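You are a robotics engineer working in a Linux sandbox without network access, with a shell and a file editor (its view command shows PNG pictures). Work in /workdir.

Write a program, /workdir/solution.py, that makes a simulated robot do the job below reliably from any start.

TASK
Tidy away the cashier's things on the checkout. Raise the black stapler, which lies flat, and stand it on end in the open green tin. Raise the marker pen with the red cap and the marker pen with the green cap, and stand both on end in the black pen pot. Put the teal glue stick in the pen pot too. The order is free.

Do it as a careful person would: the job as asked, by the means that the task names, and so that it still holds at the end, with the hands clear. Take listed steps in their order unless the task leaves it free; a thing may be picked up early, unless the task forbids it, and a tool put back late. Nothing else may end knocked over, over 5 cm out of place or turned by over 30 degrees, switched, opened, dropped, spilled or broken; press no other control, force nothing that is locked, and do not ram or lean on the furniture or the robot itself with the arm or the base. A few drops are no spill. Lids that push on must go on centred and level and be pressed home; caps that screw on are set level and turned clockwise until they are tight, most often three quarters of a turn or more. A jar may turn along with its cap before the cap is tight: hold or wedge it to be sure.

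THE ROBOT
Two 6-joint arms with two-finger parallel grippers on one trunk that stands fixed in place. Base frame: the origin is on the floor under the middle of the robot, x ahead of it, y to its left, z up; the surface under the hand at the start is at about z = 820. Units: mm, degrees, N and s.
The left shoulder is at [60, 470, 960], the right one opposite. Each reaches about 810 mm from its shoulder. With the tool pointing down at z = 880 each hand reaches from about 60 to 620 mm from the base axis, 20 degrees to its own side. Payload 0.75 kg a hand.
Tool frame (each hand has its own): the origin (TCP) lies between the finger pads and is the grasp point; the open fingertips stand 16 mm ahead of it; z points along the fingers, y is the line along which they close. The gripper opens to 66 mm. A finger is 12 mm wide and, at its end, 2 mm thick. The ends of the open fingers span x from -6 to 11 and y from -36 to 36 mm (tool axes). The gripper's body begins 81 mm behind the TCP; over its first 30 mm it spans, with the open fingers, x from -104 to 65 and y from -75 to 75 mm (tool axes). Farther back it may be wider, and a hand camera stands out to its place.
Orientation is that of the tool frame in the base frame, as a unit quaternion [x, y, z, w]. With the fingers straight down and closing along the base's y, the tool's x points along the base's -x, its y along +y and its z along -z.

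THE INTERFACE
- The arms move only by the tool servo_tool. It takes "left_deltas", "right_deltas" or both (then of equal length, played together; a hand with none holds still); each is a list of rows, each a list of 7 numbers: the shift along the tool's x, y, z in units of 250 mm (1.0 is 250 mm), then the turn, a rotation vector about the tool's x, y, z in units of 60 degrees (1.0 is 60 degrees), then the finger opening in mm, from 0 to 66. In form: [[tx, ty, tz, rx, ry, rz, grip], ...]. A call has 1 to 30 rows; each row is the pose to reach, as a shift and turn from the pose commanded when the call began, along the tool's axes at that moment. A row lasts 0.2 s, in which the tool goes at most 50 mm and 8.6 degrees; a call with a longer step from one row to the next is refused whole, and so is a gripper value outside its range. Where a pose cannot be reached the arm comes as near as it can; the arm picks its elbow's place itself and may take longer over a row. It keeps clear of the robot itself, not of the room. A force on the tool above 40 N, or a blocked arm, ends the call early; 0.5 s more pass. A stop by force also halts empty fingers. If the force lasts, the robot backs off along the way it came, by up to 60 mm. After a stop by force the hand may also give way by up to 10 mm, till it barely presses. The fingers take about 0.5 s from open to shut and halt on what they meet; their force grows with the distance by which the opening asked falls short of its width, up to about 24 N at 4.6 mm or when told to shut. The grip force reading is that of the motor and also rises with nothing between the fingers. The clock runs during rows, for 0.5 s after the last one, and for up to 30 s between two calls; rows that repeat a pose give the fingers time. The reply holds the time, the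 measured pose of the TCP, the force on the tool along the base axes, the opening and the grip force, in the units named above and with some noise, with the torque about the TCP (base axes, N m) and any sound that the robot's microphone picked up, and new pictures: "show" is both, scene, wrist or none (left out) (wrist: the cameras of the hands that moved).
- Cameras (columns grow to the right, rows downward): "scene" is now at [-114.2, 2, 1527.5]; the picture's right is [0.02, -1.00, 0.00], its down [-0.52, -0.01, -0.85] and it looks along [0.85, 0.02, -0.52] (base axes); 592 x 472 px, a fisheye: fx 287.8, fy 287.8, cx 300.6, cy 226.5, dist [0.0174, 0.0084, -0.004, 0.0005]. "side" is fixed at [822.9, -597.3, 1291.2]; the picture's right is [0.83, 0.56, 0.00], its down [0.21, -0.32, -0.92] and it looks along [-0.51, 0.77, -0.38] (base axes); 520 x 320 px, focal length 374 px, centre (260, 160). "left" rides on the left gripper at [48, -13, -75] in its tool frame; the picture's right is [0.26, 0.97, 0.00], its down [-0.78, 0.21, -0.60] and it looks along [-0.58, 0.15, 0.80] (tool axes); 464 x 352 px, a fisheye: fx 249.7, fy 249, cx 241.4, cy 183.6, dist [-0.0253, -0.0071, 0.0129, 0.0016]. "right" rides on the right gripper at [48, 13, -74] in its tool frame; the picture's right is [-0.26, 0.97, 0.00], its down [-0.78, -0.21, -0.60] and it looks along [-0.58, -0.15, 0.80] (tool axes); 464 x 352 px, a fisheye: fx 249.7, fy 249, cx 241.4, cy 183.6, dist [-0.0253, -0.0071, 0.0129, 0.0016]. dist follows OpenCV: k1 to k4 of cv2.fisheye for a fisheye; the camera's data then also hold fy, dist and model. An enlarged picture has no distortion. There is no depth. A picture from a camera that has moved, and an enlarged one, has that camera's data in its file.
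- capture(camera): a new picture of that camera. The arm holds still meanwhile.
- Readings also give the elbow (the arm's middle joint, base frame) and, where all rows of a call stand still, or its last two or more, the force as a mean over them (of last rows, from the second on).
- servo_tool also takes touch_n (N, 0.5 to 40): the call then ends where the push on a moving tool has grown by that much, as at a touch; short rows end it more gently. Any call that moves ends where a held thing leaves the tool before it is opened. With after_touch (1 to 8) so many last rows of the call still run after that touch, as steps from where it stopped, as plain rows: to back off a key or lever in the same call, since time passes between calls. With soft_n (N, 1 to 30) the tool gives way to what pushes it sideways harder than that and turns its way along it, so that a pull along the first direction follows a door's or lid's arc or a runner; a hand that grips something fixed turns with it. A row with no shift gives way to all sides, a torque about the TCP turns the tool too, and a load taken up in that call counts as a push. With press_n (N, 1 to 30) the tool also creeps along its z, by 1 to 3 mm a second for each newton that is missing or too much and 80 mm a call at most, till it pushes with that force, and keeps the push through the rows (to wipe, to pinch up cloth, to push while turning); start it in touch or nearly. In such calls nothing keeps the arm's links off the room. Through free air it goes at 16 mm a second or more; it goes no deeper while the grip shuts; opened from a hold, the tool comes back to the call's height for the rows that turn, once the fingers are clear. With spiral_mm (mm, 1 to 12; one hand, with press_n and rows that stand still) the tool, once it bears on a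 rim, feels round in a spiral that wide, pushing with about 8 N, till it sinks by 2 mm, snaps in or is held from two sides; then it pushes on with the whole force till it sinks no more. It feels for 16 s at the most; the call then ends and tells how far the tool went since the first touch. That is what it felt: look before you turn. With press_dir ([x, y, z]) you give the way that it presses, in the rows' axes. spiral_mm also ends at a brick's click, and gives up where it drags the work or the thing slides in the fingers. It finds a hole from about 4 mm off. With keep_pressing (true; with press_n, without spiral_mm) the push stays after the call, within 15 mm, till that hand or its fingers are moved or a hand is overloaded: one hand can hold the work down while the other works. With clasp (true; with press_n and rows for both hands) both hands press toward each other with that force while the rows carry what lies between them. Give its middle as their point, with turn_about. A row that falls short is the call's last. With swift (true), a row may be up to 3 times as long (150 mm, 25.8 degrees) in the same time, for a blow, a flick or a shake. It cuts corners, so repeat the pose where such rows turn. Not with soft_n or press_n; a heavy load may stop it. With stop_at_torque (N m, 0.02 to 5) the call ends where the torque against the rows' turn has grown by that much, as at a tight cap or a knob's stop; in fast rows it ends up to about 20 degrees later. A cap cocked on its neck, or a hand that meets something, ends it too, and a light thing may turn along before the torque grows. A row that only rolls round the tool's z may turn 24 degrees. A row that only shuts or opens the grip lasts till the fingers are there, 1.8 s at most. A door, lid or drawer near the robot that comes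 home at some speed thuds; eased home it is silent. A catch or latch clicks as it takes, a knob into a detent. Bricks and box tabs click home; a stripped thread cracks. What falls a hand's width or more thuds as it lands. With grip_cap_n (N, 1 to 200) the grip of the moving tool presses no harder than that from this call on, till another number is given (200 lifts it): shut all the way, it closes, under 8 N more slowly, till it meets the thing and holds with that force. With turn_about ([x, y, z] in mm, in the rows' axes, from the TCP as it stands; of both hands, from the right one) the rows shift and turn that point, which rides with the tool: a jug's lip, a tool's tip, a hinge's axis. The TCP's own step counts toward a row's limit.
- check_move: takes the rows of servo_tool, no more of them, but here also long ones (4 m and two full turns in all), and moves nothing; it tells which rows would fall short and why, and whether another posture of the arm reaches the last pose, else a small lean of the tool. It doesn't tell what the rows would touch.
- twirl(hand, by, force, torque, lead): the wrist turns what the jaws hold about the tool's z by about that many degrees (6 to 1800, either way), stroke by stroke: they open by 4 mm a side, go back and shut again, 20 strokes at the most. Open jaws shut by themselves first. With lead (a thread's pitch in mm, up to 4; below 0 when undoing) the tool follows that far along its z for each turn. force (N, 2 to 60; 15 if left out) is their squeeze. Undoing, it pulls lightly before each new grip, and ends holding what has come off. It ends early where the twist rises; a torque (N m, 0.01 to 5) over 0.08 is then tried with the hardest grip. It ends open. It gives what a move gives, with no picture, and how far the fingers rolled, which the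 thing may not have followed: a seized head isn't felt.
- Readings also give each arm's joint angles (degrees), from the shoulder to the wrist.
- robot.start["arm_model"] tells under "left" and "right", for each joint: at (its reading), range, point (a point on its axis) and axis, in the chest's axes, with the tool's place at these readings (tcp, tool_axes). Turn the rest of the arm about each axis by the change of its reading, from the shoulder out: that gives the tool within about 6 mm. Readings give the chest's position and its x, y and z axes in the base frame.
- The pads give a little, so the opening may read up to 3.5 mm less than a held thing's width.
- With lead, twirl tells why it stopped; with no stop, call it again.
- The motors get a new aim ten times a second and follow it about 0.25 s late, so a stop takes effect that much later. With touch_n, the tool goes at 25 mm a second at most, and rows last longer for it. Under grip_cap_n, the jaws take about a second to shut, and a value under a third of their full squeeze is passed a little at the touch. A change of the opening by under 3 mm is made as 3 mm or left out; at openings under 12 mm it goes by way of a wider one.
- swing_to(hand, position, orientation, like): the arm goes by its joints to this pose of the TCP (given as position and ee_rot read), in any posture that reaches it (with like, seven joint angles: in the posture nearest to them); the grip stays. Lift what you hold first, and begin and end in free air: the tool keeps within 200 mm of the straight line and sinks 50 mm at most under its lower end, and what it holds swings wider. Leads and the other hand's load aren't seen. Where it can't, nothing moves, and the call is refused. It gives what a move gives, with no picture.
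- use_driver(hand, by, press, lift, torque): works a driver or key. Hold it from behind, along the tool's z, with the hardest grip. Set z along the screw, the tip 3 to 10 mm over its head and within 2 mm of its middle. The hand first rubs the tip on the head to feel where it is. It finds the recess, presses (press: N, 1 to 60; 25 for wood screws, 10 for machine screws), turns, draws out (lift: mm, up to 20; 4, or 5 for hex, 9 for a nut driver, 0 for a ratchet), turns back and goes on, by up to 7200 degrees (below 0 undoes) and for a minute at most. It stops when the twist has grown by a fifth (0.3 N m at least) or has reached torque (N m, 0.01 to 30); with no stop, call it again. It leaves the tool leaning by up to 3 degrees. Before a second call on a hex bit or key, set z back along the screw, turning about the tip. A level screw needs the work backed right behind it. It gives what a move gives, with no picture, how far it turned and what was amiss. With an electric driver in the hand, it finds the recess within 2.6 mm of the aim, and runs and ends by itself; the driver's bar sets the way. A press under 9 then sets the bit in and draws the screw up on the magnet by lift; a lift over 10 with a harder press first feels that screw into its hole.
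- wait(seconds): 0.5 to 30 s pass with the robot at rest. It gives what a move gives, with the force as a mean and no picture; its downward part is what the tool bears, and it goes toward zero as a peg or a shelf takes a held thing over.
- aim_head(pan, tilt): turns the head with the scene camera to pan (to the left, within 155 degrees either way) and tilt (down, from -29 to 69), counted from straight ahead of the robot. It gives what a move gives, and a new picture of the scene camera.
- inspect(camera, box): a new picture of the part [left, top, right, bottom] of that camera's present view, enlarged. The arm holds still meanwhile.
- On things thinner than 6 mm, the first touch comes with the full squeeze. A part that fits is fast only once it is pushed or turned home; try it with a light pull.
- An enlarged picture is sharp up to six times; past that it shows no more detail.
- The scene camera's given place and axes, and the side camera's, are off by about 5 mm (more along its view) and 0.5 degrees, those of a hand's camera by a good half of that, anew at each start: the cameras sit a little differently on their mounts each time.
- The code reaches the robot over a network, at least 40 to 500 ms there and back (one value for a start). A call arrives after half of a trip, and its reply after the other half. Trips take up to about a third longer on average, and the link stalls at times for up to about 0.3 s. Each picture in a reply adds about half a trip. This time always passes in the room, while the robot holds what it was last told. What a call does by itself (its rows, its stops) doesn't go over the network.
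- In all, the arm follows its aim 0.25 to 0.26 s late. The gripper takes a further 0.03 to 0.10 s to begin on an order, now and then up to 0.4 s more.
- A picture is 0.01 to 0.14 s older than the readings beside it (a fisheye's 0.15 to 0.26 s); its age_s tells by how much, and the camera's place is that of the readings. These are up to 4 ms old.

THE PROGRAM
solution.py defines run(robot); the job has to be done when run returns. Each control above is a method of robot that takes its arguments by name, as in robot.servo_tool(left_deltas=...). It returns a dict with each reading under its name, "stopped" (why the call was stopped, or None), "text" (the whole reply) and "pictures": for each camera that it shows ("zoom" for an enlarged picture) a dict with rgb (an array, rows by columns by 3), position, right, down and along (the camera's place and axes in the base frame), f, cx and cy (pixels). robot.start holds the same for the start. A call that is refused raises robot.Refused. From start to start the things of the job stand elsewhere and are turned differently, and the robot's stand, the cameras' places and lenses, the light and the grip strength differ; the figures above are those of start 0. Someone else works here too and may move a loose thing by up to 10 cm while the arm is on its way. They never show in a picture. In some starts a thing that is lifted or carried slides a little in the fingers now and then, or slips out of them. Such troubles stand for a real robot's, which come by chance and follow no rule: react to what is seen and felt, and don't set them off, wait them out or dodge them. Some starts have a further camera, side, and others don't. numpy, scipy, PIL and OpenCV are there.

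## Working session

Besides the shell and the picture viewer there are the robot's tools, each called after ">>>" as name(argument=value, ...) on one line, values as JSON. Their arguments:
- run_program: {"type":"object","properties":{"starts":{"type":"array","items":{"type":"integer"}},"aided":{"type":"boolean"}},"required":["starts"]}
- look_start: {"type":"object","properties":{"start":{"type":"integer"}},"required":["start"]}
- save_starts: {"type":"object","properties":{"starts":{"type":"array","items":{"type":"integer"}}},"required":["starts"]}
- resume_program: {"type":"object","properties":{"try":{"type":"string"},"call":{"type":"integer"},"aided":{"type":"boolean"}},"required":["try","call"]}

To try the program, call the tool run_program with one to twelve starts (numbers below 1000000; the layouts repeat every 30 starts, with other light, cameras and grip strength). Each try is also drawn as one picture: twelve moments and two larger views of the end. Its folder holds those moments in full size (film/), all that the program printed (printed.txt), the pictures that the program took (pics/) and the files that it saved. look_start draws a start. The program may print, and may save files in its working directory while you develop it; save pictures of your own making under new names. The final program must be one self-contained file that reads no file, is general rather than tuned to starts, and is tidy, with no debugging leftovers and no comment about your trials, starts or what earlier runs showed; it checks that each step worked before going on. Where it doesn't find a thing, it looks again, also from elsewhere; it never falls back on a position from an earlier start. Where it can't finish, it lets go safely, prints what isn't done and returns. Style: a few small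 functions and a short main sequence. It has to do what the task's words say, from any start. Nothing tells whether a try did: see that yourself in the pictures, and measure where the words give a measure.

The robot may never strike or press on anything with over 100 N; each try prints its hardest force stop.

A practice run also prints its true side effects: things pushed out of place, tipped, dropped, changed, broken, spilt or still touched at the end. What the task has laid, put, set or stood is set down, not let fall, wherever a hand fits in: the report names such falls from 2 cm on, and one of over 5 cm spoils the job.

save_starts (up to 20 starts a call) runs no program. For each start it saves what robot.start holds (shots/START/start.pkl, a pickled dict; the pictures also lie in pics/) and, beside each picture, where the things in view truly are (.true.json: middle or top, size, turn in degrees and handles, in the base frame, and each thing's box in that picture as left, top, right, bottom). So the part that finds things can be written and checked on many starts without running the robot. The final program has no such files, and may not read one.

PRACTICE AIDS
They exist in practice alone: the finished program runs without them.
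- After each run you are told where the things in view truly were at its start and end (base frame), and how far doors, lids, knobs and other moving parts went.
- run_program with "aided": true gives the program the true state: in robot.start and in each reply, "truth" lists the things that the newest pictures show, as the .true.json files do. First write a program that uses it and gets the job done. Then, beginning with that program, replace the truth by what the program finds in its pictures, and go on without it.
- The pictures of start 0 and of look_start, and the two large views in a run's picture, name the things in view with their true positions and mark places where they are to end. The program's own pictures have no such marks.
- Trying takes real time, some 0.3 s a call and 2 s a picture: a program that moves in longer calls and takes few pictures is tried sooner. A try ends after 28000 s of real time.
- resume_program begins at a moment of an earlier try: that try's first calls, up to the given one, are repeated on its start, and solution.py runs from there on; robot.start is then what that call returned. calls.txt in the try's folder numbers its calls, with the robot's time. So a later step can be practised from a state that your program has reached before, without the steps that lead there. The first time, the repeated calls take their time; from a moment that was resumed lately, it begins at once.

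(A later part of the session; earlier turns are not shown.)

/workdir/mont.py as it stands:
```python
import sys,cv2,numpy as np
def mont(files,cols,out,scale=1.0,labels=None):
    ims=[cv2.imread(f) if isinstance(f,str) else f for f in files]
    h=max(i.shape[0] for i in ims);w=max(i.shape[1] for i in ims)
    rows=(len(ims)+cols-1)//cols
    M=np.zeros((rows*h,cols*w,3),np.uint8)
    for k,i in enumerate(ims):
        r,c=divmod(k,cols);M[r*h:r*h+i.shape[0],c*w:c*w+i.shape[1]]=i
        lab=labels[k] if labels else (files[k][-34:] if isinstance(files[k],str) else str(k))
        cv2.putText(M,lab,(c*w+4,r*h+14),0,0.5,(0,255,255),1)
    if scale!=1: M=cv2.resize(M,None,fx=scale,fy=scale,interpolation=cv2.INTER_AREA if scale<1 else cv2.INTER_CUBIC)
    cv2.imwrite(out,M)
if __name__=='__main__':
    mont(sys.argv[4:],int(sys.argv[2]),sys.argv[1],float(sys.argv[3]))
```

```bash
cd /workdir && cat src/50_arm.py src/60_plan.py
```

```text
# ---------------------------------------------------------------- arms and cameras

UPPER_ARM, FOREARM, HAND = np.array([59.5, 0, 300]), 300.0, 199.8
JOINT_LOW, JOINT_HIGH = np.array([-172, -95, 40, -172, 10, -172]), np.array([172, 66, 165, 172, 123, 172])
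LAG_RISING, LAG_FALLING = np.array([0.2, 0.1, 0.2, 0.3, 0.4, 0.5]), -np.array([0.2, 1.6, 1.0, 0.3, 0.4, 0.5])
ROW_TURNS = np.array([3, 2.5, 3, 6, 5, 7])
OPEN = 66.0


class Arm:
    """One arm. Joint angles are those of the right arm; the left one's are mirrored."""

    def __init__(self, robot, name):
        self.robot, self.name, side = robot, name, 1 if name == "left" else -1
        self.shoulder = np.array([60, 470 * side, 960])
        self.mirror = np.array([-side, 1, 1, -side, 1, -side])
        self.rest = shift([260, 470 * side, 1130]) @ turn(Y, 180)
        self.opening, self.holding = OPEN, False
        self.read(robot.start)
        self.aim = self.pose
        self.mount = inverse(self.pose) @ camera_pose(robot.start["pictures"][name])

    def read(self, reply):
        self.pose = shift(reply[self.name + "_position"])
        self.pose[:3, :3] = Rotation.from_quat(reply[self.name + "_ee_rot"]).as_matrix()
        self.joints = np.delete(reply[self.name + "_joint angles"], 2) * self.mirror
        self.width = reply[self.name + "_gripper_width"]
        if reply.get("stopped"):
            self.aim = self.pose
            raise Setback(reply["stopped"].split(";")[0])

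    def forward(self, joints):
        q = np.moveaxis(joints, -1, 0)
        return (shift(self.shoulder) @ turn(Z, q[0]) @ turn(Y, q[1]) @ shift(UPPER_ARM) @ turn(Y, q[2])
                @ shift(FOREARM * Z) @ turn(Z, q[3]) @ turn(Y, q[4]) @ turn(Z, q[5]) @ shift(HAND * Z))

    def solve(self, poses):
        """The joint angles for these poses; a pose out of reach gives a straight elbow."""
        x, y, z = np.moveaxis(poses[..., :3, 3] - HAND * poses[..., :3, 2] - self.shoulder, -1, 0)
        upper, crank = np.linalg.norm(UPPER_ARM), np.arctan2(UPPER_ARM[0], UPPER_ARM[2])
        bend = np.arccos(np.clip((x * x + y * y + z * z - upper ** 2 - FOREARM ** 2) / (2 * upper * FOREARM), -1, 1))
        lean = np.arctan2(np.hypot(x, y), z) - np.arctan2(FOREARM * np.sin(bend), upper + FOREARM * np.cos(bend))
        q = np.degrees([np.arctan2(y, x), lean - crank, bend + crank])
        m = turn(Y, -q[1] - q[2]) @ turn(Z, -q[0]) @ poses
        wrist = [np.arctan2(m[..., 1, 2], m[..., 0, 2]), np.arccos(m[..., 2, 2].clip(-1, 1)),
                 np.arctan2(m[..., 2, 1], -m[..., 2, 0])]
        return np.stack([*q, *np.degrees(wrist)], -1)

    def send(self, poses):
        """Command these poses, one per row."""
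        for first in range(0, len(poses), 18):
            steps = inverse(self.aim) @ poses[first:first + 18]
            rows = [[*step[:3, 3] / 250, *rotvec(step) / 60, self.opening] for step in steps]
            reply = self.robot.servo_tool(**{self.name + "_deltas": np.array(rows).tolist()})
            self.aim = self.aim @ steps[-1]
            self.read(reply)

    def follow(self, path, speed):
        """Run along a path of joint angles at up to speed mm per row, commanding ahead by the joints' friction."""
        lag = self.solve(self.aim) - self.joints
        if abs(path[-1] - path[0]).max() > 6:
            lag = lag.clip(LAG_FALLING, LAG_RISING)
        commands = [self.solve(self.aim)]
        for joints, step in zip(path[1:], np.diff(path, axis=0) * len(path)):
            lag = np.select([step > 0.15, step < -0.15], [np.maximum(lag, LAG_RISING), np.minimum(lag, LAG_FALLING)], lag)
            commands.append(joints + lag)
        commands = np.array(commands)
        poses = self.forward(commands)
        steps = inverse(poses[:-1]) @ poses[1:]
        rows = np.max([np.linalg.norm(steps[:, :3, 3], axis=1) / speed, np.linalg.norm(rotvec(steps), axis=1) / 7.5,
                       (abs(np.diff(commands, axis=0)) / ROW_TURNS).max(1)], 0)
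        rows = np.r_[0, np.cumsum(rows + 1e-6)]
        marks = np.linspace(0, rows[-1], int(rows[-1]) + 2)[1:]
        self.send(self.forward(np.transpose([np.interp(marks, rows, column) for column in commands.T])))

    def slide(self, goal, speed=12):
        """One straight move of the tool."""
        share = np.linspace(0, 1, 9)[:, None]
        poses = (shift(share * (goal - self.pose)[:3, 3]) @ self.pose @ spin(share * rotvec(inverse(self.pose) @ goal)))
        path = self.solve(poses)
        if not np.isfinite(strain(path[-1])) or abs(np.diff(path, axis=0)).max() > 30:
            raise Setback(f"the {self.name} hand cannot reach")
        self.follow(path, speed)

    def settle(self, goal, within=1.5, speed=12):
        """Slide to goal and correct until the tool is there or bears on something; tell whether it bears."""
        for _ in range(6):
            self.slide(goal, speed)
            if self.bearing() or (np.linalg.norm((goal - self.pose)[:3, 3]) < within
                                  and np.linalg.norm(rotvec(inverse(self.pose) @ goal)) < 1):
                break
        return self.bearing()

    def bearing(self):
        """A free tool hangs below its command, so one that stays above it rests on something."""
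        return self.pose[2, 3] - self.aim[2, 3] > 7

    def grip(self, opening):
        self.opening = opening
        self.send(np.array([self.aim] * 3))

    def swing(self, pose):
        reply = self.robot.swing_to(hand=self.name, position=pose[:3, 3].tolist(),
                                    orientation=Rotation.from_matrix(pose[:3, :3]).as_quat().tolist(),
                                    like=np.insert(self.solve(pose) * self.mirror, 2, 0).tolist())
        self.aim = pose
        self.read(reply)

    def lookout(self, target):
        """A high pose from which the hand's camera looks down on target."""
        x, y, z = target - self.shoulder
        out = np.clip(np.hypot(x, y) - 430, 110, 330)
        tilt = np.degrees(np.arctan2(np.hypot(x, y) - out, 420 - z)) - 12
        return (shift(self.shoulder) @ turn(Z, np.degrees(np.arctan2(y, x))) @ shift([out, 0, 420])
                @ turn(Y, 180 - tilt) @ shift(HAND * Z))

    def blocks(self):
        return [moved(self.pose, part) for part in fingers(self.width) + HAND_BODY]

    def look(self, target, size):
        view = zoom(self.robot, self.name, self.pose @ self.mount, target, size)
        return view.ignore(self.blocks()[:2], 2)


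def strain(joints):
    """A cost for postures near the arm's limits, infinite beyond them."""
    q = np.moveaxis(joints, -1, 0)
    bend, roll = np.radians(q[4:])
    camera_to_forearm = -0.885 * np.sin(bend) * np.cos(roll) - 0.465 * np.cos(bend)
    cost = (9 * ramp(q[2], 68, 44) ** 2 + 4 * ramp(q[2], 145, 165) ** 2 + 8 * ramp(q[4], 40, 10) ** 2
            + 8 * ramp(q[4], 110, 123) ** 2 + 8 * ramp(np.maximum(abs(q[3]), abs(q[5])), 150, 172) ** 2
            + 8 * ramp(camera_to_forearm, 0.75, 0.9) ** 2)
    within = ((joints > JOINT_LOW) & (joints < JOINT_HIGH)).all(-1) & (camera_to_forearm < 0.9)
    return np.where(within, cost, np.inf)


def camera_pose(picture):
    pose = shift(picture["position"])
    pose[:3, :3] = np.transpose([picture["right"], picture["down"], picture["along"]])
    return pose


def zoom(robot, camera, pose, target, size):
    """An enlarged view about size mm across around target, from the fisheye camera that stands at pose."""
    lens = robot.start["pictures"][camera]
    ray = moved(inverse(pose), target[None])[0]
    centre = [lens["cx"], lens["cy"]] + lens["f"] * np.arccos(unit(ray)[2]) * unit(ray[:2])
    limits = np.array(lens["rgb"].shape[1::-1])
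    reach = min(lens["f"] * np.arctan(size / 2 / np.linalg.norm(ray)), limits.min() / 2)
    centre = np.clip(centre, reach, limits - reach)
    box = np.r_[centre - reach, centre + reach].astype(int).tolist()
    return View(robot.inspect(camera=camera, box=box)["pictures"]["zoom"])


# ---------------------------------------------------------------- planning
# A grip is the tool's pose in the frame of the thing, and its end (1 or -1) is the end of the thing that goes on top.

Grip = namedtuple("Grip", "pose end cost")
Plan = namedtuple("Plan", "arm grip grasp goal relay")
CONTAINER_FLOOR, CONTAINER_WALL = 4.0, 2.5


def shortfall(value, wanted, least):
    """A cost that grows from 0 at wanted to 10 at least, and is infinite below."""
    return np.where(value >= least, 10 * ramp(value, wanted, least) ** 2, np.inf)


def grips(thing):
    """Ways to take a thing near one end, with the hand leaning out over that end."""
    upright = stands(thing.pose)
    for end, along, tilt, flip in product((1, -1), thing.grips, range(0, 85 if upright else 45, 7), (1, -1)):
        if upright and end * thing.pose[2, 0] < 0:
            continue
        pose = turn(Y, 180 + end * tilt) @ turn(Z, 90 + 90 * end * flip)
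        depth = thing.bite + moved(pose, FINGER)[:, 2].min()
        leverage = 0 if thing.round else (along - thing.grips[0]) / 6 + (end < 0)
        yield Grip(shift([end * along, 0, -depth]) @ pose, end, leverage + 1.5 * thing.setbacks * RANDOM.random())


def viewpoint(grip, share=1.0):
    """The move back from the grasp that brings the thing into the view of the hand's camera."""
    camera_on_top = grip.pose[0, 0] * grip.end > 0
    return shift(share * np.array([-8, 0, -115] if camera_on_top else [55, 0, -95]))


def opening_for(thing):
    return min(thing.width + 30, OPEN)


def grasps(thing, grip, poses):
    """Tool poses that take the thing at these poses, kept off the counter, and how much depth that costs."""
    tools = poses @ grip.pose
    lift = np.maximum(TABLE + 1 - moved(tools, np.concatenate(fingers(thing.width)))[..., 2].min(-1), 0)
    return shift(np.multiply.outer(lift, Z)) @ tools, lift


def pick_costs(arm, room, thing, grip, poses):
    """The tool poses for taking the thing from each of these poses, and their costs."""
    tools, lost = grasps(thing, grip, poses)
    stages = np.stack([tools, shift(40 * Z) @ tools, tools @ viewpoint(grip, 0.5), tools @ viewpoint(grip)])
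    joints = arm.solve(stages)
    cost = strain(joints).max(0) + shortfall(-lost, -1.5, -7)
    cost[abs(joints - joints[0]).max((0, 2)) > 60] = np.inf
    ok = np.isfinite(cost)
    cost[ok] += (shortfall(room.gap(stages[:, ok], hand_points(opening_for(thing)), False).min(0), 30, 3)
                 + shortfall(room.gap(stages[:, ok], np.concatenate(HAND_BODY)).min(0), 30, 12))
    return tools, cost


def rolled(thing):
    """The poses of the thing that look the same and offer another way to approach it."""
    if stands(thing.pose):
        return turn_in_place(thing.pose, np.arange(0, 360, 15))
    level = shift(thing.pose[:3, 3]) @ turn(Z, np.degrees(np.arctan2(thing.pose[1, 0], thing.pose[0, 0])))
    return level @ turn(X, np.arange(-32, 33, 8) if thing.round else [0])


def turn_in_place(pose, angles):
    return shift(pose[:3, 3]) @ turn(Z, angles) @ shift(-pose[:3, 3]) @ pose


def slots(thing, things):
    """Bearings along the container's wall at which the thing fits in snugly beside what is there, with costs."""
    bearings = np.arange(0, 360, 15 if thing.round else 360)
    feet = thing.home.pose[:2, 3] + slot_radius(thing) * turn(Z, bearings)[:, :2, 0]
    gaps = [np.linalg.norm(feet[:, None] - moved(t.pose, np.linspace(-X, X, 20) * t.half)[:, :2], axis=-1).min(1)
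            - t.radius - thing.radius for t in things if t.stowed and t.home is thing.home]
    gap = np.min(gaps, 0) if gaps else np.full(len(bearings), 12)
    cost = np.where(gap < 12, 1.5, -0.5) * (12 - gap)
    keep = cost <= cost.min() + 3
    return bearings[keep], cost[keep] - cost.min()


def slot_radius(thing):
    """How far from the container's middle the thing's foot goes, so that its side comes close to the rim."""
    if not thing.round:
        return 0
    return (thing.home.radius - CONTAINER_WALL - thing.radius - 3
            - 2 * thing.home.half * np.tan(np.radians(max(thing.lean, 0))))


def foot(thing, end):
    """The middle of the thing's lower end, in its own frame."""
    points = thing.skin_points[-end * thing.skin_points[:, 0] > thing.half - 15]
    return np.r_[-end * thing.half, (points.min(0) + points.max(0))[1:] / 2]


def stowed_poses(thing, end, bearing, heading, spare):
    """The thing's poses over its container, at the rim and inside, spare mm above the container's floor."""
    centre = np.r_[thing.home.pose[:2, 3], TABLE]
    outward = turn(Z, bearing)[..., :3, 0]
    stance = turn(Z, bearing) @ turn(Y, thing.lean) @ turn(Z, heading - bearing) @ turn(Y, -90 * end)
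    entry = min(slot_radius(thing), thing.home.radius - thing.radius - 15) * outward + (2 * thing.home.half + 12) * Z
    over = [shift(centre + entry + rise * Z) @ stance @ shift(-foot(thing, end)) for rise in (28, 0)]
    floor = centre + slot_radius(thing) * outward + np.multiply.outer(CONTAINER_FLOOR + spare, Z)
    return np.stack(over + [shift(floor) @ stance @ shift(end * thing.half * X)])


def hiding(eye, target, points):
    """A cost for points that stand in the way between an eye and its target."""
    ray = unit(eye - target)[..., None, :]
    offsets = points - target[..., None, :]
    along = np.maximum((offsets * ray).sum(-1, keepdims=True), 0)
    return ramp(np.linalg.norm(offsets - along * ray, axis=-1).min(-1), 45, 10)


def stow_costs(arm, room, thing, grip, things, eyes):
    """Bearings and headings for standing the thing in its container, the tool poses over it and their costs."""
    bearings, costs = slots(thing, things)
    goals = grid(bearings, range(0, 360, 12), (0, 9))
    poses = stowed_poses(thing, grip.end, *goals.T)
    tools = poses @ grip.pose
    joints = arm.solve(tools)
    cost = strain(joints).max(0) + np.repeat(costs, 60) + goals[:, 2] / 3
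    cost[abs(joints - joints[0]).max((0, 2)) > 60] = np.inf
    ok = np.isfinite(cost)
    pinch, body = np.concatenate(fingers(thing.width + 8)), np.concatenate(HAND_BODY)
    cost[ok] += (shortfall(room.gap(tools[2, ok], pinch), 9, -1) + shortfall(room.gap(tools[:, ok], body).min(0), 35, 10))
    for eye, share in product(eyes, (0, 1)):
        target = moved(poses[0, ok], -share * grip.end * thing.half * X[None])[:, 0]
        cost[ok] += (1 + 3 * share) * hiding(eye, target, moved(tools[0, ok], body))
    return goals, tools[0], cost


def free_poses(thing, room):
    """Poses at the most open spots of the counter between the arms, turned in many ways."""
    spots = grid(range(300, 520, 45), range(-225, 230, 45), [TABLE])
    ring = np.array([[0, 0, 5]]) + [radius * turn(Z, a)[:3, 0] for a in range(0, 360, 30) for radius in (0, 45, 90)]
    space = np.minimum(room.gap(shift(spots), ring, False), room.inside[cell_of(spots)[:2]] - 70)
    rest = thing.rests[0] if stands(thing.pose) == stands(thing.rests[0]) else thing.rests[-1]
    return shift(spots[space >= min(25, np.sort(space)[-4])])[:, None] @ turn(Z, np.arange(0, 360, 20)) @ rest


def make_plan(cell, room, thing):
    """The cheapest way into the container or, where there is no good one, to a spot from which there is."""
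    options = []
    for arm, grip in product(cell.arms, list(grips(thing))):
        eyes = [cell.head[:3, 3], (cell.other(arm).lookout(thing.home.pose[:3, 3]) @ arm.mount)[:3, 3]]
        grasp, pick = pick_costs(arm, room, thing, grip, rolled(thing))
        options.append((arm, grip, grasp, pick + grip.cost, *stow_costs(arm, room, thing, grip, cell.things, eyes)))
    best, plan = np.inf, None
    for arm, grip, grasp, pick, goals, tools, stow in options:
        cost = pick[:, None] + stow + abs(arm.solve(grasp)[:, None] - arm.solve(tools)).max(-1) / 120
        if cost.min() < best:
            i, j = np.unravel_index(cost.argmin(), cost.shape)
            best, plan = cost.min(), Plan(arm, grip, grasp[i], goals[j], False)
    if best < 16:
        return best, plan
    poses = free_poses(thing, room)
    landings = [pick_costs(arm, room, thing, grip, poses.reshape(-1, 4, 4))[1].reshape(poses.shape[:2])
                for arm, grip, *_ in options]
    onward = np.min([landing + grip.cost + stow.min() for landing, (_, grip, *_, stow) in zip(landings, options)], 0)
    if stands(thing.pose):
        onward = onward.min(1, keepdims=True)
    for landing, (arm, grip, grasp, pick, *_) in zip(landings, options):
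        cost = 12 + pick.min() + landing + onward
        if cost.min() < best:
            best = cost.min()
            plan = Plan(arm, grip, grasp[pick.argmin()], poses.reshape(-1, 4, 4)[cost.argmin()], True)
    return best, plan


def route(arm, room, goal, load=np.zeros((0, 3))):
    """A path of joint angles to the goal pose that arcs over what is in the way and keeps a load over the counter."""
    share = np.linspace(0, 1, 31)[:, None]
    arc, onward = np.sin(np.pi / 2 * ramp(np.minimum(share, 1 - share), 0, 0.3)), (1 - np.cos(np.pi * share)) / 2
    bends = grid([0], range(-48, 17, 8), range(-36, 25, 12), [0], [0], [0])
    paths = arm.joints + onward * (arm.solve(goal) - arm.joints) + arc * bends[:, None]
    poses = arm.forward(paths)
    gap = room.gap(poses, np.r_[hand_points(arm.width), load])
    wanted = np.minimum(FAR - CELL, np.minimum(gap[:, :1] + 200 * share.T, gap[:, -1:] + 200 * (1 - share.T)))
    cost = (np.maximum(wanted - gap, 0) ** 2).sum(1) / 30 + np.linalg.norm(bends, axis=1) / 12
    cost += np.minimum(strain(paths), 100).mean(1) + ramp(poses[..., 0, 3], 230, 130).mean(1) * 10
    if len(load):
        middle = moved(poses, load.mean(0, keepdims=True))[..., 0, :]
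        cost += (15 * ramp(room.inside[cell_of(middle)[:2]], 100, 0) + (middle[..., 2] - TABLE) / 40).mean(1)
    best = cost.argmin()
    if (gap[best] < np.minimum(wanted[best] - 8, 10)).any():
        raise Setback(f"no free way for the {arm.name} arm")
    return paths[best]
```

```bash
cd /workdir && cat t6.py && cat vt.py
```

```text
from vt import *
import sys
class FakeCell:
    def other(s,a): return s.arms[a is s.arms[0]]
class R: pass
def setup(s):
    rob=R();rob.start=pickle.load(open(f'shots/{s}/start.pkl','rb'))
    c=FakeCell();c.arms=[Arm(rob,'left'),Arm(rob,'right')];c.head=shift([-123,0,1506]);c.things=describe_things()
    L=layout(s);T=truthposes(L)
    extra={12:(605,5)}
    if 'tin' not in T and s in extra: T['tin']=shift([*extra[s],875])@turn(Y,-90)
    for t in c.things: t.pose=T.get(t.name.replace('green tin','tin'))
    HS=pickle.load(open('/tmp/H.pkl','rb'))
    if s in HS: H,ins=HS[s]
    else:
        H=np.zeros(ROOM_SIZE[:2],np.float32);ins=np.maximum(CELLS[:,0].reshape(ROOM_SIZE[:2])-230,0)
        for t in L:
            if 'centre' in t and 'size' in t and t['name'] not in('stapler','marker pen','glue stick','pen pot','coffee tin'):
                k=(np.array(t['centre'][:2])-ROOM_CORNER[:2])/4
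                cv2.fillConvexPoly(H,cv2.boxPoints(((k[1],k[0]),(t['size'][1]/4,t['size'][0]/4),-t['yaw'])).astype(np.int32),t['size'][2]+40)
    return c,H,ins
def tiltof(g): return int(round(np.degrees(np.arcsin(-g.pose[0,2]*g.end))))
if __name__=='__main__':
  for s in map(int,sys.argv[1:]):
    c,H,ins=setup(s);row=[];t0=time.time()
    if any(t.pose is None for t in c.things): print(s,'missing',[t.name for t in c.things if t.pose is None]);continue
    for th in c.things[2:]:
        room=Room(H,ins,[t for t in c.things if t is not th])
        for k in range(2):
            cost,p=make_plan(c,room,th)
            if p is None: row.append(th.name[:3]+' NONE');break
            a=p.arm;g=p.grip
            txt='%s %s %4.1f e%+d s%d t%d %s'%(th.name[:3],a.name[0],cost,g.end,abs(g.pose[0,3]),tiltof(g),'A' if g.pose[0,0]*g.end>0 else 'B')
            txt+='' if p.relay else ' d%d'%p.goal[2]
            try:
                a.joints=a.solve(a.rest);a.width=50;route(a,room,p.grasp@viewpoint(g))
                a.joints=a.solve(shift(40*Z)@p.grasp);a.width=th.width
                goal=(shift(50*Z)@p.goal if p.relay else stowed_poses(th,g.end,*p.goal)[0])@g.pose
                path=route(a,room,goal,moved(inverse(g.pose),th.points));P=a.forward(path)
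                txt+=' x%d z%d'%(P[:,0,3].min(),P[:,2,3].max())
            except Setback as e: txt+=' NOROUTE'
            row.append(txt+(' RELAY' if p.relay else ''))
            if p.relay: th.pose=p.goal
            else: th.pose=stowed_poses(th,g.end,*p.goal)[2];th.stowed=True;break
    print('%2d'%s,' | '.join(row),'%.0fs'%(time.time()-t0),flush=True)
import pickle,numpy as np,cv2,json,glob,time
from mont import mont
import core as C
from core import *
np.set_printoptions(precision=1,suppress=True,linewidth=170)
def draw(view,shape,pose,img=None,count=120):
    img=view.rgb[:,:,::-1].copy() if img is None else img
    b=outline(shape,moved(inverse(pose),view.eye[None])[0],count)
    s=view.steps(b,pose,[2]);u,v=view.pixels(b[0],pose)
    for x,y,k in zip(u,v,s):
        if abs(x)<5000 and abs(y)<5000: cv2.circle(img,(int(x*16),int(y*16)),20,(255,128,0) if np.isnan(k) else (0,255,255) if k>0.4 else (255,0,255),-1,cv2.LINE_AA,4)
    return img
def crop(view,img,X,size=360):
    u,v=view.pixels(np.array([X]));u=int(np.clip(u[0]-size/2,0,img.shape[1]-size));v=int(np.clip(v[0]-size/2,0,img.shape[0]-size))
    return img[v:v+size,u:u+size]
def layout(s):
    th={}
    for f in glob.glob(f'/workdir/shots/{s%30}/pics/*.true.json'):
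        for t in json.load(open(f))['things']: th[(t['name'],tuple(t.get('centre',t.get('top'))))]=t
    return list(th.values())
def truthposes(things):
    out={};up=turn(Y,-90)
    ms=sorted([t for t in things if t['name']=='marker pen'],key=lambda t:t['centre'][1])
    for n,t in zip(('red marker','green marker'),(ms[0],ms[-1])): out[n]=shift(t['centre'])@turn(Z,t['yaw'])
    for t in things:
        c=np.array(t.get('centre',t.get('top')),float)
        if t['name']=='stapler': out['stapler']=shift([c[0],c[1],850])@turn(Z,t['yaw'])
        if t['name']=='glue stick': out['glue stick']=shift([c[0],c[1],868.5])@up
        if t['name'] in('pen pot','pot of pens'): out['pen pot']=shift([c[0],c[1],869])@up
        if t['name'] in('coffee tin','grounds tin'): out['tin']=shift([c[0],c[1],875])@up
    return out
SH={'red marker':marker(RED),'green marker':marker(GREEN),'stapler':STAPLER,'glue stick':GLUE,'pen pot':POT,'tin':TIN}
SV=(2,4,5,7,12,14,16,18,22,23,26,28)
```

View /workdir/start0/pics/000_scene.png

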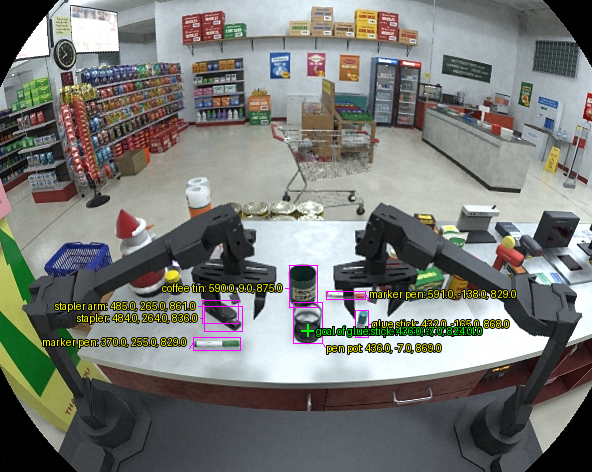

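View /workdir/start0/pics/000_side.png

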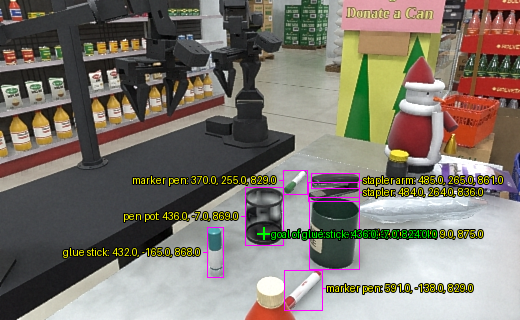

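```bash
cd /workdir && cat t3.py t4.py t5.py mont.py lst.py; cat lib0.py | head -150; cat exp1.py; ls runs runs/012_start2 runs/012_start2/* | head -80
```

```text
from vt import *
def mosaic(pics):
    f=pics[0]['f'];
    lo=np.min([[-p['cx']*f/p['f'],-p['cy']*f/p['f']] for p in pics],0);hi=np.max([(np.array(p['rgb'].shape[1::-1])-[p['cx'],p['cy']])*f/p['f'] for p in pics],0)
    rgb=np.zeros((int(hi[1]-lo[1]),int(hi[0]-lo[0]),3),np.uint8)
    for p in pics:
        k=f/p['f'];cv2.warpAffine(p['rgb'],np.array([[k,0,-lo[0]-k*p['cx']],[0,k,-lo[1]-k*p['cy']]]),rgb.shape[1::-1],rgb,borderMode=cv2.BORDER_TRANSPARENT)
    return dict(pics[0],rgb=rgb,cx=-lo[0],cy=-lo[1])
UPR=turn(Y,-90)
REST={'red marker':shift(9*Z),'green marker':shift(9*Z),'stapler':shift(30*Z),'glue stick':shift(48.5*Z)@UPR,'pen pot':shift(49*Z)@UPR,'tin':shift(55*Z)@UPR}
def likely(shape,rest,view,n=4):
    spots=grid(range(200,800,7),range(-760,761,7),[TABLE])
    facing=shift(spots)@turn(Z,np.degrees(np.arctan2(*(spots-view.eye).T[1::-1])))
    best=np.full(len(spots),-1.);poses=facing.copy()
    for yaw in ([0] if abs(rest[2,0])>.7 else range(0,360,12)):
        local=turn(Z,yaw)@rest
        line=outline(shape,moved(inverse(facing[len(spots)//2+108]@local),view.eye[None])[0],60 if shape[0].paints.max()==PALE else 32)
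        sc=np.nan_to_num(view.sample(line[0]+6*line[1],BARE,facing@local)).mean(1)*.4
        line=[a[line[2]!=PALE] for a in line]
        sc+=np.nan_to_num(view.steps(line,facing@local,[4])).mean(1)
        k=sc>best;best[k]=sc[k];poses[k]=facing[k]@local
    out=[]
    for _ in range(n):
        i=best.argmax();out.append((best[i],poses[i]));best[np.linalg.norm(spots-spots[i],axis=1)<30]=-1
    return out

if __name__=='__main__':
  for s in SV:
    L=pickle.load(open(f'runs/012_start{s}/log.pkl','rb'));T=truthposes(layout(s)+L[2]['r']['truth'])
    T['green marker']=T['green marker']@turn(Z,180)
    v=View(mosaic([e['r']['pictures']['zoom'] for e in L if e['tag']=='tile']));t=time.time();row=[]
    for n in SH:
        c=likely(SH[n],REST[n],v,4);f=[]
        for k,(a,p) in enumerate(c):
            up=abs(p[2,0])>.7
            f.append(max([(lambda r:(r[1][0],r[0],k))(fit(SH[n],[v],p@turn(Z,y),[4,4,.1,.1,.1,.1 if up else 6])) for y in ([0] if up or n!='stapler' else [0,180])],key=lambda r:r[0]))
        f.sort(key=lambda r:-r[0])
        ok=lambda p:n in T and np.linalg.norm((p-T[n])[:3,3])<30 and p[:3,0]@T[n][:3,0]>.9
        f=[f[0]]+[g for g in f[1:] if np.linalg.norm((g[1]-f[0][1])[:3,3])>20][:1]
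        row.append(n[:3]+' '+' '.join(('*' if ok(p) else '')+'%2d(%d)'%(100*a,k) for a,p,k in f)+' c%.2f'%(c[0][0]-c[1][0]))
    print('%2d'%s,' | '.join(row),'%.0fs'%(time.time()-t))
from t3 import *
ims=[];lab=[]
for s in (5,12,14,22,28,2):
    L=pickle.load(open(f'runs/012_start{s}/log.pkl','rb'));T=truthposes(layout(s)+L[2]['r']['truth'])
    v=View(mosaic([e['r']['pictures']['zoom'] for e in L if e['tag']=='tile']))
    for n in ('red marker','green marker','stapler'):
        for a,p in likely(SH[n],REST[n],v,3):
            p,su=fit(SH[n],[v],p,[4,4,.1,.1,.1,6])
            big=View(dict(rgb=cv2.resize(v.rgb,None,fx=2,fy=2,interpolation=cv2.INTER_CUBIC),position=v.eye,right=v.axes[0],down=v.axes[1],along=v.axes[2],f=2*v.lens[0,0],cx=2*v.lens[0,2]+.5,cy=2*v.lens[1,2]+.5))
            ims.append(crop(big,draw(big,SH[n],p,count=50),p[:3,3],180));lab.append('%d %.2f %.2f'%(s,a,su[0]))
mont(ims,9,'view/a.png',1,lab)
from vt import *
ALL=grid(range(200,800,7),range(-760,761,7))
ims=[];lab=[];store={}
for s in SV:
    L=pickle.load(open(f'runs/012_start{s}/log.pkl','rb'));T=truthposes(layout(s)+L[2]['r']['truth'])
    v=View([e['r']['pictures']['zoom'] for e in L if e['tag']=='wide'][0]);things=describe_things();t=time.time();row=[]
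    for th in things:
        n=th.name.replace('green tin','tin');up=stands(th.rests[0])
        g=T[n] if n in T else likely_poses(th.shape,th.rests[0],v,ALL,1)[0]
        th.pose=fit(th.shape,[v],g,[8,8,.2,.2,.2,1])
    t1=time.time();H,ins=clutter(v,things);t2=time.time();room=Room(H,ins,things)
    print(s,row,'%.1f %.1f %.1f'%(t1-t,t2-t1,time.time()-t2))
    store[s]=H,ins
    im=cv2.applyColorMap((H/340*255).astype(np.uint8),cv2.COLORMAP_JET);im[H==0]=200;im[ins==0]=60
    im[room.field[...,2]<1]=np.where((H==0)[room.field[...,2]<1][:,None],0,im[room.field[...,2]<1])
    for t in layout(s):
        if 'size' in t and 'centre' in t:
            c=(np.array(t['centre'][:2])-ROOM_CORNER[:2])/4
            cv2.polylines(im,[cv2.boxPoints(((c[1],c[0]),(t['size'][1]/4,t['size'][0]/4),-t['yaw'])).astype(np.int32)],True,(255,255,255))
    ims.append(im[::-1,::-1].copy());lab.append(str(s))
mont(ims,3,'view/a.png',1.3,lab);pickle.dump(store,open('/tmp/H.pkl','wb'))
import sys,cv2,numpy as np
def mont(files,cols,out,scale=1.0,labels=None):
    ims=[cv2.imread(f) if isinstance(f,str) else f for f in files]
    h=max(i.shape[0] for i in ims);w=max(i.shape[1] for i in ims)
    rows=(len(ims)+cols-1)//cols
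    M=np.zeros((rows*h,cols*w,3),np.uint8)
    for k,i in enumerate(ims):
        r,c=divmod(k,cols);M[r*h:r*h+i.shape[0],c*w:c*w+i.shape[1]]=i
        lab=labels[k] if labels else (files[k][-34:] if isinstance(files[k],str) else str(k))
        cv2.putText(M,lab,(c*w+4,r*h+14),0,0.5,(0,255,255),1)
    if scale!=1: M=cv2.resize(M,None,fx=scale,fy=scale,interpolation=cv2.INTER_AREA if scale<1 else cv2.INTER_CUBIC)
    cv2.imwrite(out,M)
if __name__=='__main__':
    mont(sys.argv[4:],int(sys.argv[2]),sys.argv[1],float(sys.argv[3]))
import json,glob,sys,pickle
for s in range(int(sys.argv[1]),int(sys.argv[2])):
    th={}
    for f in glob.glob(f'shots/{s}/pics/*.true.json'):
        for t in json.load(open(f))['things']:
            th[(t['name'],tuple(t.get('centre',t.get('top'))))]=t
    d=pickle.load(open(f'shots/{s}/start.pkl','rb'))
    print('---',s,list(d['pictures']),d['pictures']['scene']['position'],d['head pan, tilt'],d['left_position'],d['right_position'])
    for k in sorted(th):
        t=th[k]
        if t['name'] in('pot of pens',): continue
        print('   ',t['name'],t.get('centre'),t.get('size'),t.get('yaw'),t.get('tilt'),t.get('foot_top_z'),t.get('pivot',''),t.get('handles',''))
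import pickle, numpy as np
from scipy.spatial.transform import Rotation as Rot
np.set_printoptions(precision=1,suppress=True,linewidth=160)
LOG=[]
def Rx(a): c,s=np.cos(np.radians(a)),np.sin(np.radians(a)); return np.array([[1,0,0],[0,c,-s],[0,s,c]])
def Ry(a): c,s=np.cos(np.radians(a)),np.sin(np.radians(a)); return np.array([[c,0,s],[0,1,0],[-s,0,c]])
def Rz(a): c,s=np.cos(np.radians(a)),np.sin(np.radians(a)); return np.array([[c,-s,0],[s,c,0],[0,0,1]])
def rv(R): return Rot.from_matrix(R).as_rotvec(degrees=True)
def rm(v): return Rot.from_rotvec(v,degrees=True).as_matrix()
def down(yaw=0,tilt=0): return Rz(yaw)@Ry(180-tilt)
UP=np.array([59.5,0,300.]);FORE=300.;HAND=199.8
LO=np.array([-175,-104,2,-175,-105,-175.]);HI=np.array([175,70,178,175,126,175.])
def sgn(h): return np.array([1,1,1,1,1,1.]) if h=='right' else np.array([-1,1,1,-1,1,-1.])
def sh(h): return np.array([60,470. if h=='left' else -470.,960])
def fk(h,q):
    q=q*sgn(h);R=Rz(q[0])@Ry(q[1]);p=sh(h)+R@UP
    R=R@Ry(q[2]);p=p+R[:,2]*FORE;R=R@Rz(q[3])@Ry(q[4])@Rz(q[5])
    return p+R[:,2]*HAND,R
def ik(h,p,R,like=None):
    w=p-R[:,2]*HAND-sh(h);a=np.linalg.norm(UP);off=np.degrees(np.arctan2(UP[0],UP[2]))
    d=np.linalg.norm(w);c=(d*d-a*a-FORE**2)/(2*a*FORE)
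    if abs(c)>1: return None
    b=np.arccos(c);q1=np.degrees(np.arctan2(w[1],w[0]))
    q2=np.degrees(np.arctan2(np.hypot(w[0],w[1]),w[2])-np.arctan2(FORE*np.sin(b),a+FORE*c))-off
    q3=np.degrees(b)+off
    M=(Rz(q1)@Ry(q2+q3)).T@R;out=[]
    for s in(1,-1):
        q=np.r_[q1,q2,q3,np.degrees([np.arctan2(s*M[1,2],s*M[0,2]),s*np.arccos(np.clip(M[2,2],-1,1)),np.arctan2(s*M[2,1],-s*M[2,0])])]*sgn(h)
        if (q>LO).all() and (q<HI).all(): out.append(q)
    if not out: return None
    return min(out,key=lambda q:np.abs(q-(like if like is not None else [0,0,0,0,90,0])).sum())
class Arm:
    def __init__(s,robot,h):
        s.robot=robot;s.h=h;s.read(robot.start);s.cp,s.cR=s.p,s.R;s.grip=66
    def read(s,r,tag=None):
        h=s.h;s.r=r;s.p=np.array(r[h+'_position'],float);s.R=Rot.from_quat(r[h+'_ee_rot']).as_matrix();s.q=np.delete(r[h+'_joint angles'],2)
        if tag: LOG.append(dict(tag=tag,h=h,r=r,cp=s.cp,cR=s.cR))
        return r
    def swing(s,p,R,tag='swing'):
        p=np.array(p,float);q=ik(s.h,p,R,s.q)
        r=s.robot.swing_to(hand=s.h,position=list(p),orientation=list(Rot.from_matrix(R).as_quat()),like=list(np.insert(q,2,0)))
        return s.done(r,p,R,tag)
    def done(s,r,p,R,tag):
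        s.cp,s.cR=p,R;s.read(r,tag)
        if r['stopped']:
            print('STOP',r['clock'],r['stopped']);s.cp,s.cR=s.p,s.R
        return r
    def joints(s,q,tag='joints',speed=1):
        q0=ik(s.h,s.cp,s.cR,s.q)
        n=int(np.ceil(max(np.abs(q-q0)/np.array([2.,2,2.5,4,3.5,4]))/speed))+1
        P=[fk(s.h,q0+(q-q0)*k/n) for k in range(1,n+1)]
        for i in range(0,n,15):
            rows=[list(s.cR.T@(p-s.cp)/250)+list(rv(s.cR.T@R)/60)+[s.grip] for p,R in P[i:i+15]]
            r=s.robot.servo_tool(**{s.h+'_deltas':rows});s.done(r,*P[i:i+15][-1],tag)
            if r['stopped']: break
        return r
    def line(s,p,R=None,grip=None,step=20,hold=0,tag='line',**kw):
        R=s.cR if R is None else R;p=np.array(p,float)
        if grip is not None: s.grip=grip
        d=s.cR.T@(p-s.cp);w=rv(s.cR.T@R);n=int(max(1,np.ceil(np.linalg.norm(d)/step),np.ceil(np.linalg.norm(w)/6)))
        rows=[list(d*k/n/250)+list(w*k/n/60)+[s.grip] for k in list(range(1,n+1))+[n]*hold]
        r=s.robot.servo_tool(**{s.h+'_deltas':rows},**kw)
        return s.done(r,p,R,tag)
    def settle(s,p,R,n=4):
        for i in range(n):
            s.line(s.cp+p-s.p,R@s.R.T@s.cR,tag='settle')

def camR(p): return np.array([p['right'],p['down'],p['along']],float).T
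def proj(p,X):
    q=(np.asarray(X,float)-p['position'])@camR(p);fy=p.get('fy',p['f'])
    if p.get('model')=='fisheye':
        r=np.hypot(q[...,0],q[...,1]);th=np.arctan2(r,q[...,2]);k=p['dist']
        s=th*(1+k[0]*th**2+k[1]*th**4+k[2]*th**6+k[3]*th**8)/np.maximum(r,1e-9)
    else: s=1/q[...,2]
    return np.stack([p['cx']+p['f']*s*q[...,0],p['cy']+fy*s*q[...,1]],-1)
def shot(robot,A,cam,tag):
    r=robot.capture(camera=cam);LOG.append(dict(tag=tag,h=A.h,r={**A.r,**r},cp=A.cp,cR=A.cR));return r
def zoom(robot,A,cam,view,X,size,tag):
    u=proj(view,X);w=view['f']*size/np.linalg.norm(X-view['position'])/2
    r=robot.inspect(camera=cam,box=[int(u[0]-w),int(u[1]-w),int(u[0]+w),int(u[1]+w)])
    LOG.append(dict(tag=tag,h=A.h,r={**A.r,**r},cp=A.cp,cR=A.cR));return r
def run(robot):
    try: main(robot)
    finally: pickle.dump(LOG,open('log.pkl','wb'))
def glide(A,p,R,step=25,tol=1.5,n=12):
    for i in range(n):
        e=p-A.p;d=np.linalg.norm(e)
        if d<tol and np.linalg.norm(rv(R@A.R.T))<.7: break
        e=e*np.array([1,1,min(1,step/max(abs(e[2]),1e-6))])
        r=A.line(A.cp+e*(1 if d>6 else .8),R@A.R.T@A.cR,step=10,tag='glide')
    return i
def intool(A,truth):
    T={t['name']:t for t in truth}
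    if 'stapler arm' not in T: return None
    a=T['stapler arm'];ax=np.array(a['axis']);u=np.array(a['handles'][0])-a['pivot']
    ul=A.R.T@u
    return 'piv',A.R.T@(a['pivot']-A.p),'ang %.1f'%np.degrees(np.arctan2(ul[2],ul[0])),np.degrees(A.R.T@ax),A.r[A.h+'_gripper_width'],a['now']
def main(robot):
    L=Arm(robot,'left');Rr=Arm(robot,'right')
    Rr.swing([260,-470,1130],down());L.swing([260,470,1130],down())
    r=robot.aim_head(pan=0,tilt=45);view=r['pictures']['scene'];L.read(r,'raw')
    for y in(-330,330):
        zoom(robot,L,'scene',view,np.array([450,y,850.]),900,'tile')
    zoom(robot,L,'scene',view,np.array([450,0,850.]),1250,'wide')
    seen=[]
    for t in r['truth']:
        if t['name'] in('stapler','marker pen','glue stick','pen pot','coffee tin'):
            zoom(robot,L,'scene',view,np.array(t['centre']),260,'z '+t['name'])
runs/012_start2/calls.txt
runs/012_start2/film.png
runs/012_start2/log.pkl
runs/012_start2/printed.txt
runs/012_start2/solution.py

runs:
003_start0
004_start0
005_start0
006_start0
007_start0
008_start0
008_start11
008_start4
009_start0
010_start15
011_start3
012_start12
012_start14
012_start16
012_start18
012_start2
012_start22
012_start23
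012_start26
012_start28
012_start4
012_start5
012_start7

runs/012_start2:
calls.txt
film
film.png
log.pkl
pics
printed.txt
solution.py

runs/012_start2/film:
00_0s.png
01_0s.png
02_0s.png
03_4s.png
04_4s.png
05_4s.png
06_4s.png
07_4s.png
08_4s.png
09_6s.png
10_6s.png
11_6s.png

runs/012_start2/pics:
000_left.json
000_left.png
000_right.json
000_right.png
000_scene.json
000_scene.png
000_side.json
000_side.png
003_scene.json
003_scene.png
004_zoom.json
004_zoom.png
005_zoom.json
005_zoom.png
006_zoom.json
006_zoom.png
007_zoom.json
007_zoom.png
008_zoom.json
008_zoom.png
009_zoom.json
009_zoom.png
010_zoom.json
010_zoom.png
011_zoom.json
```

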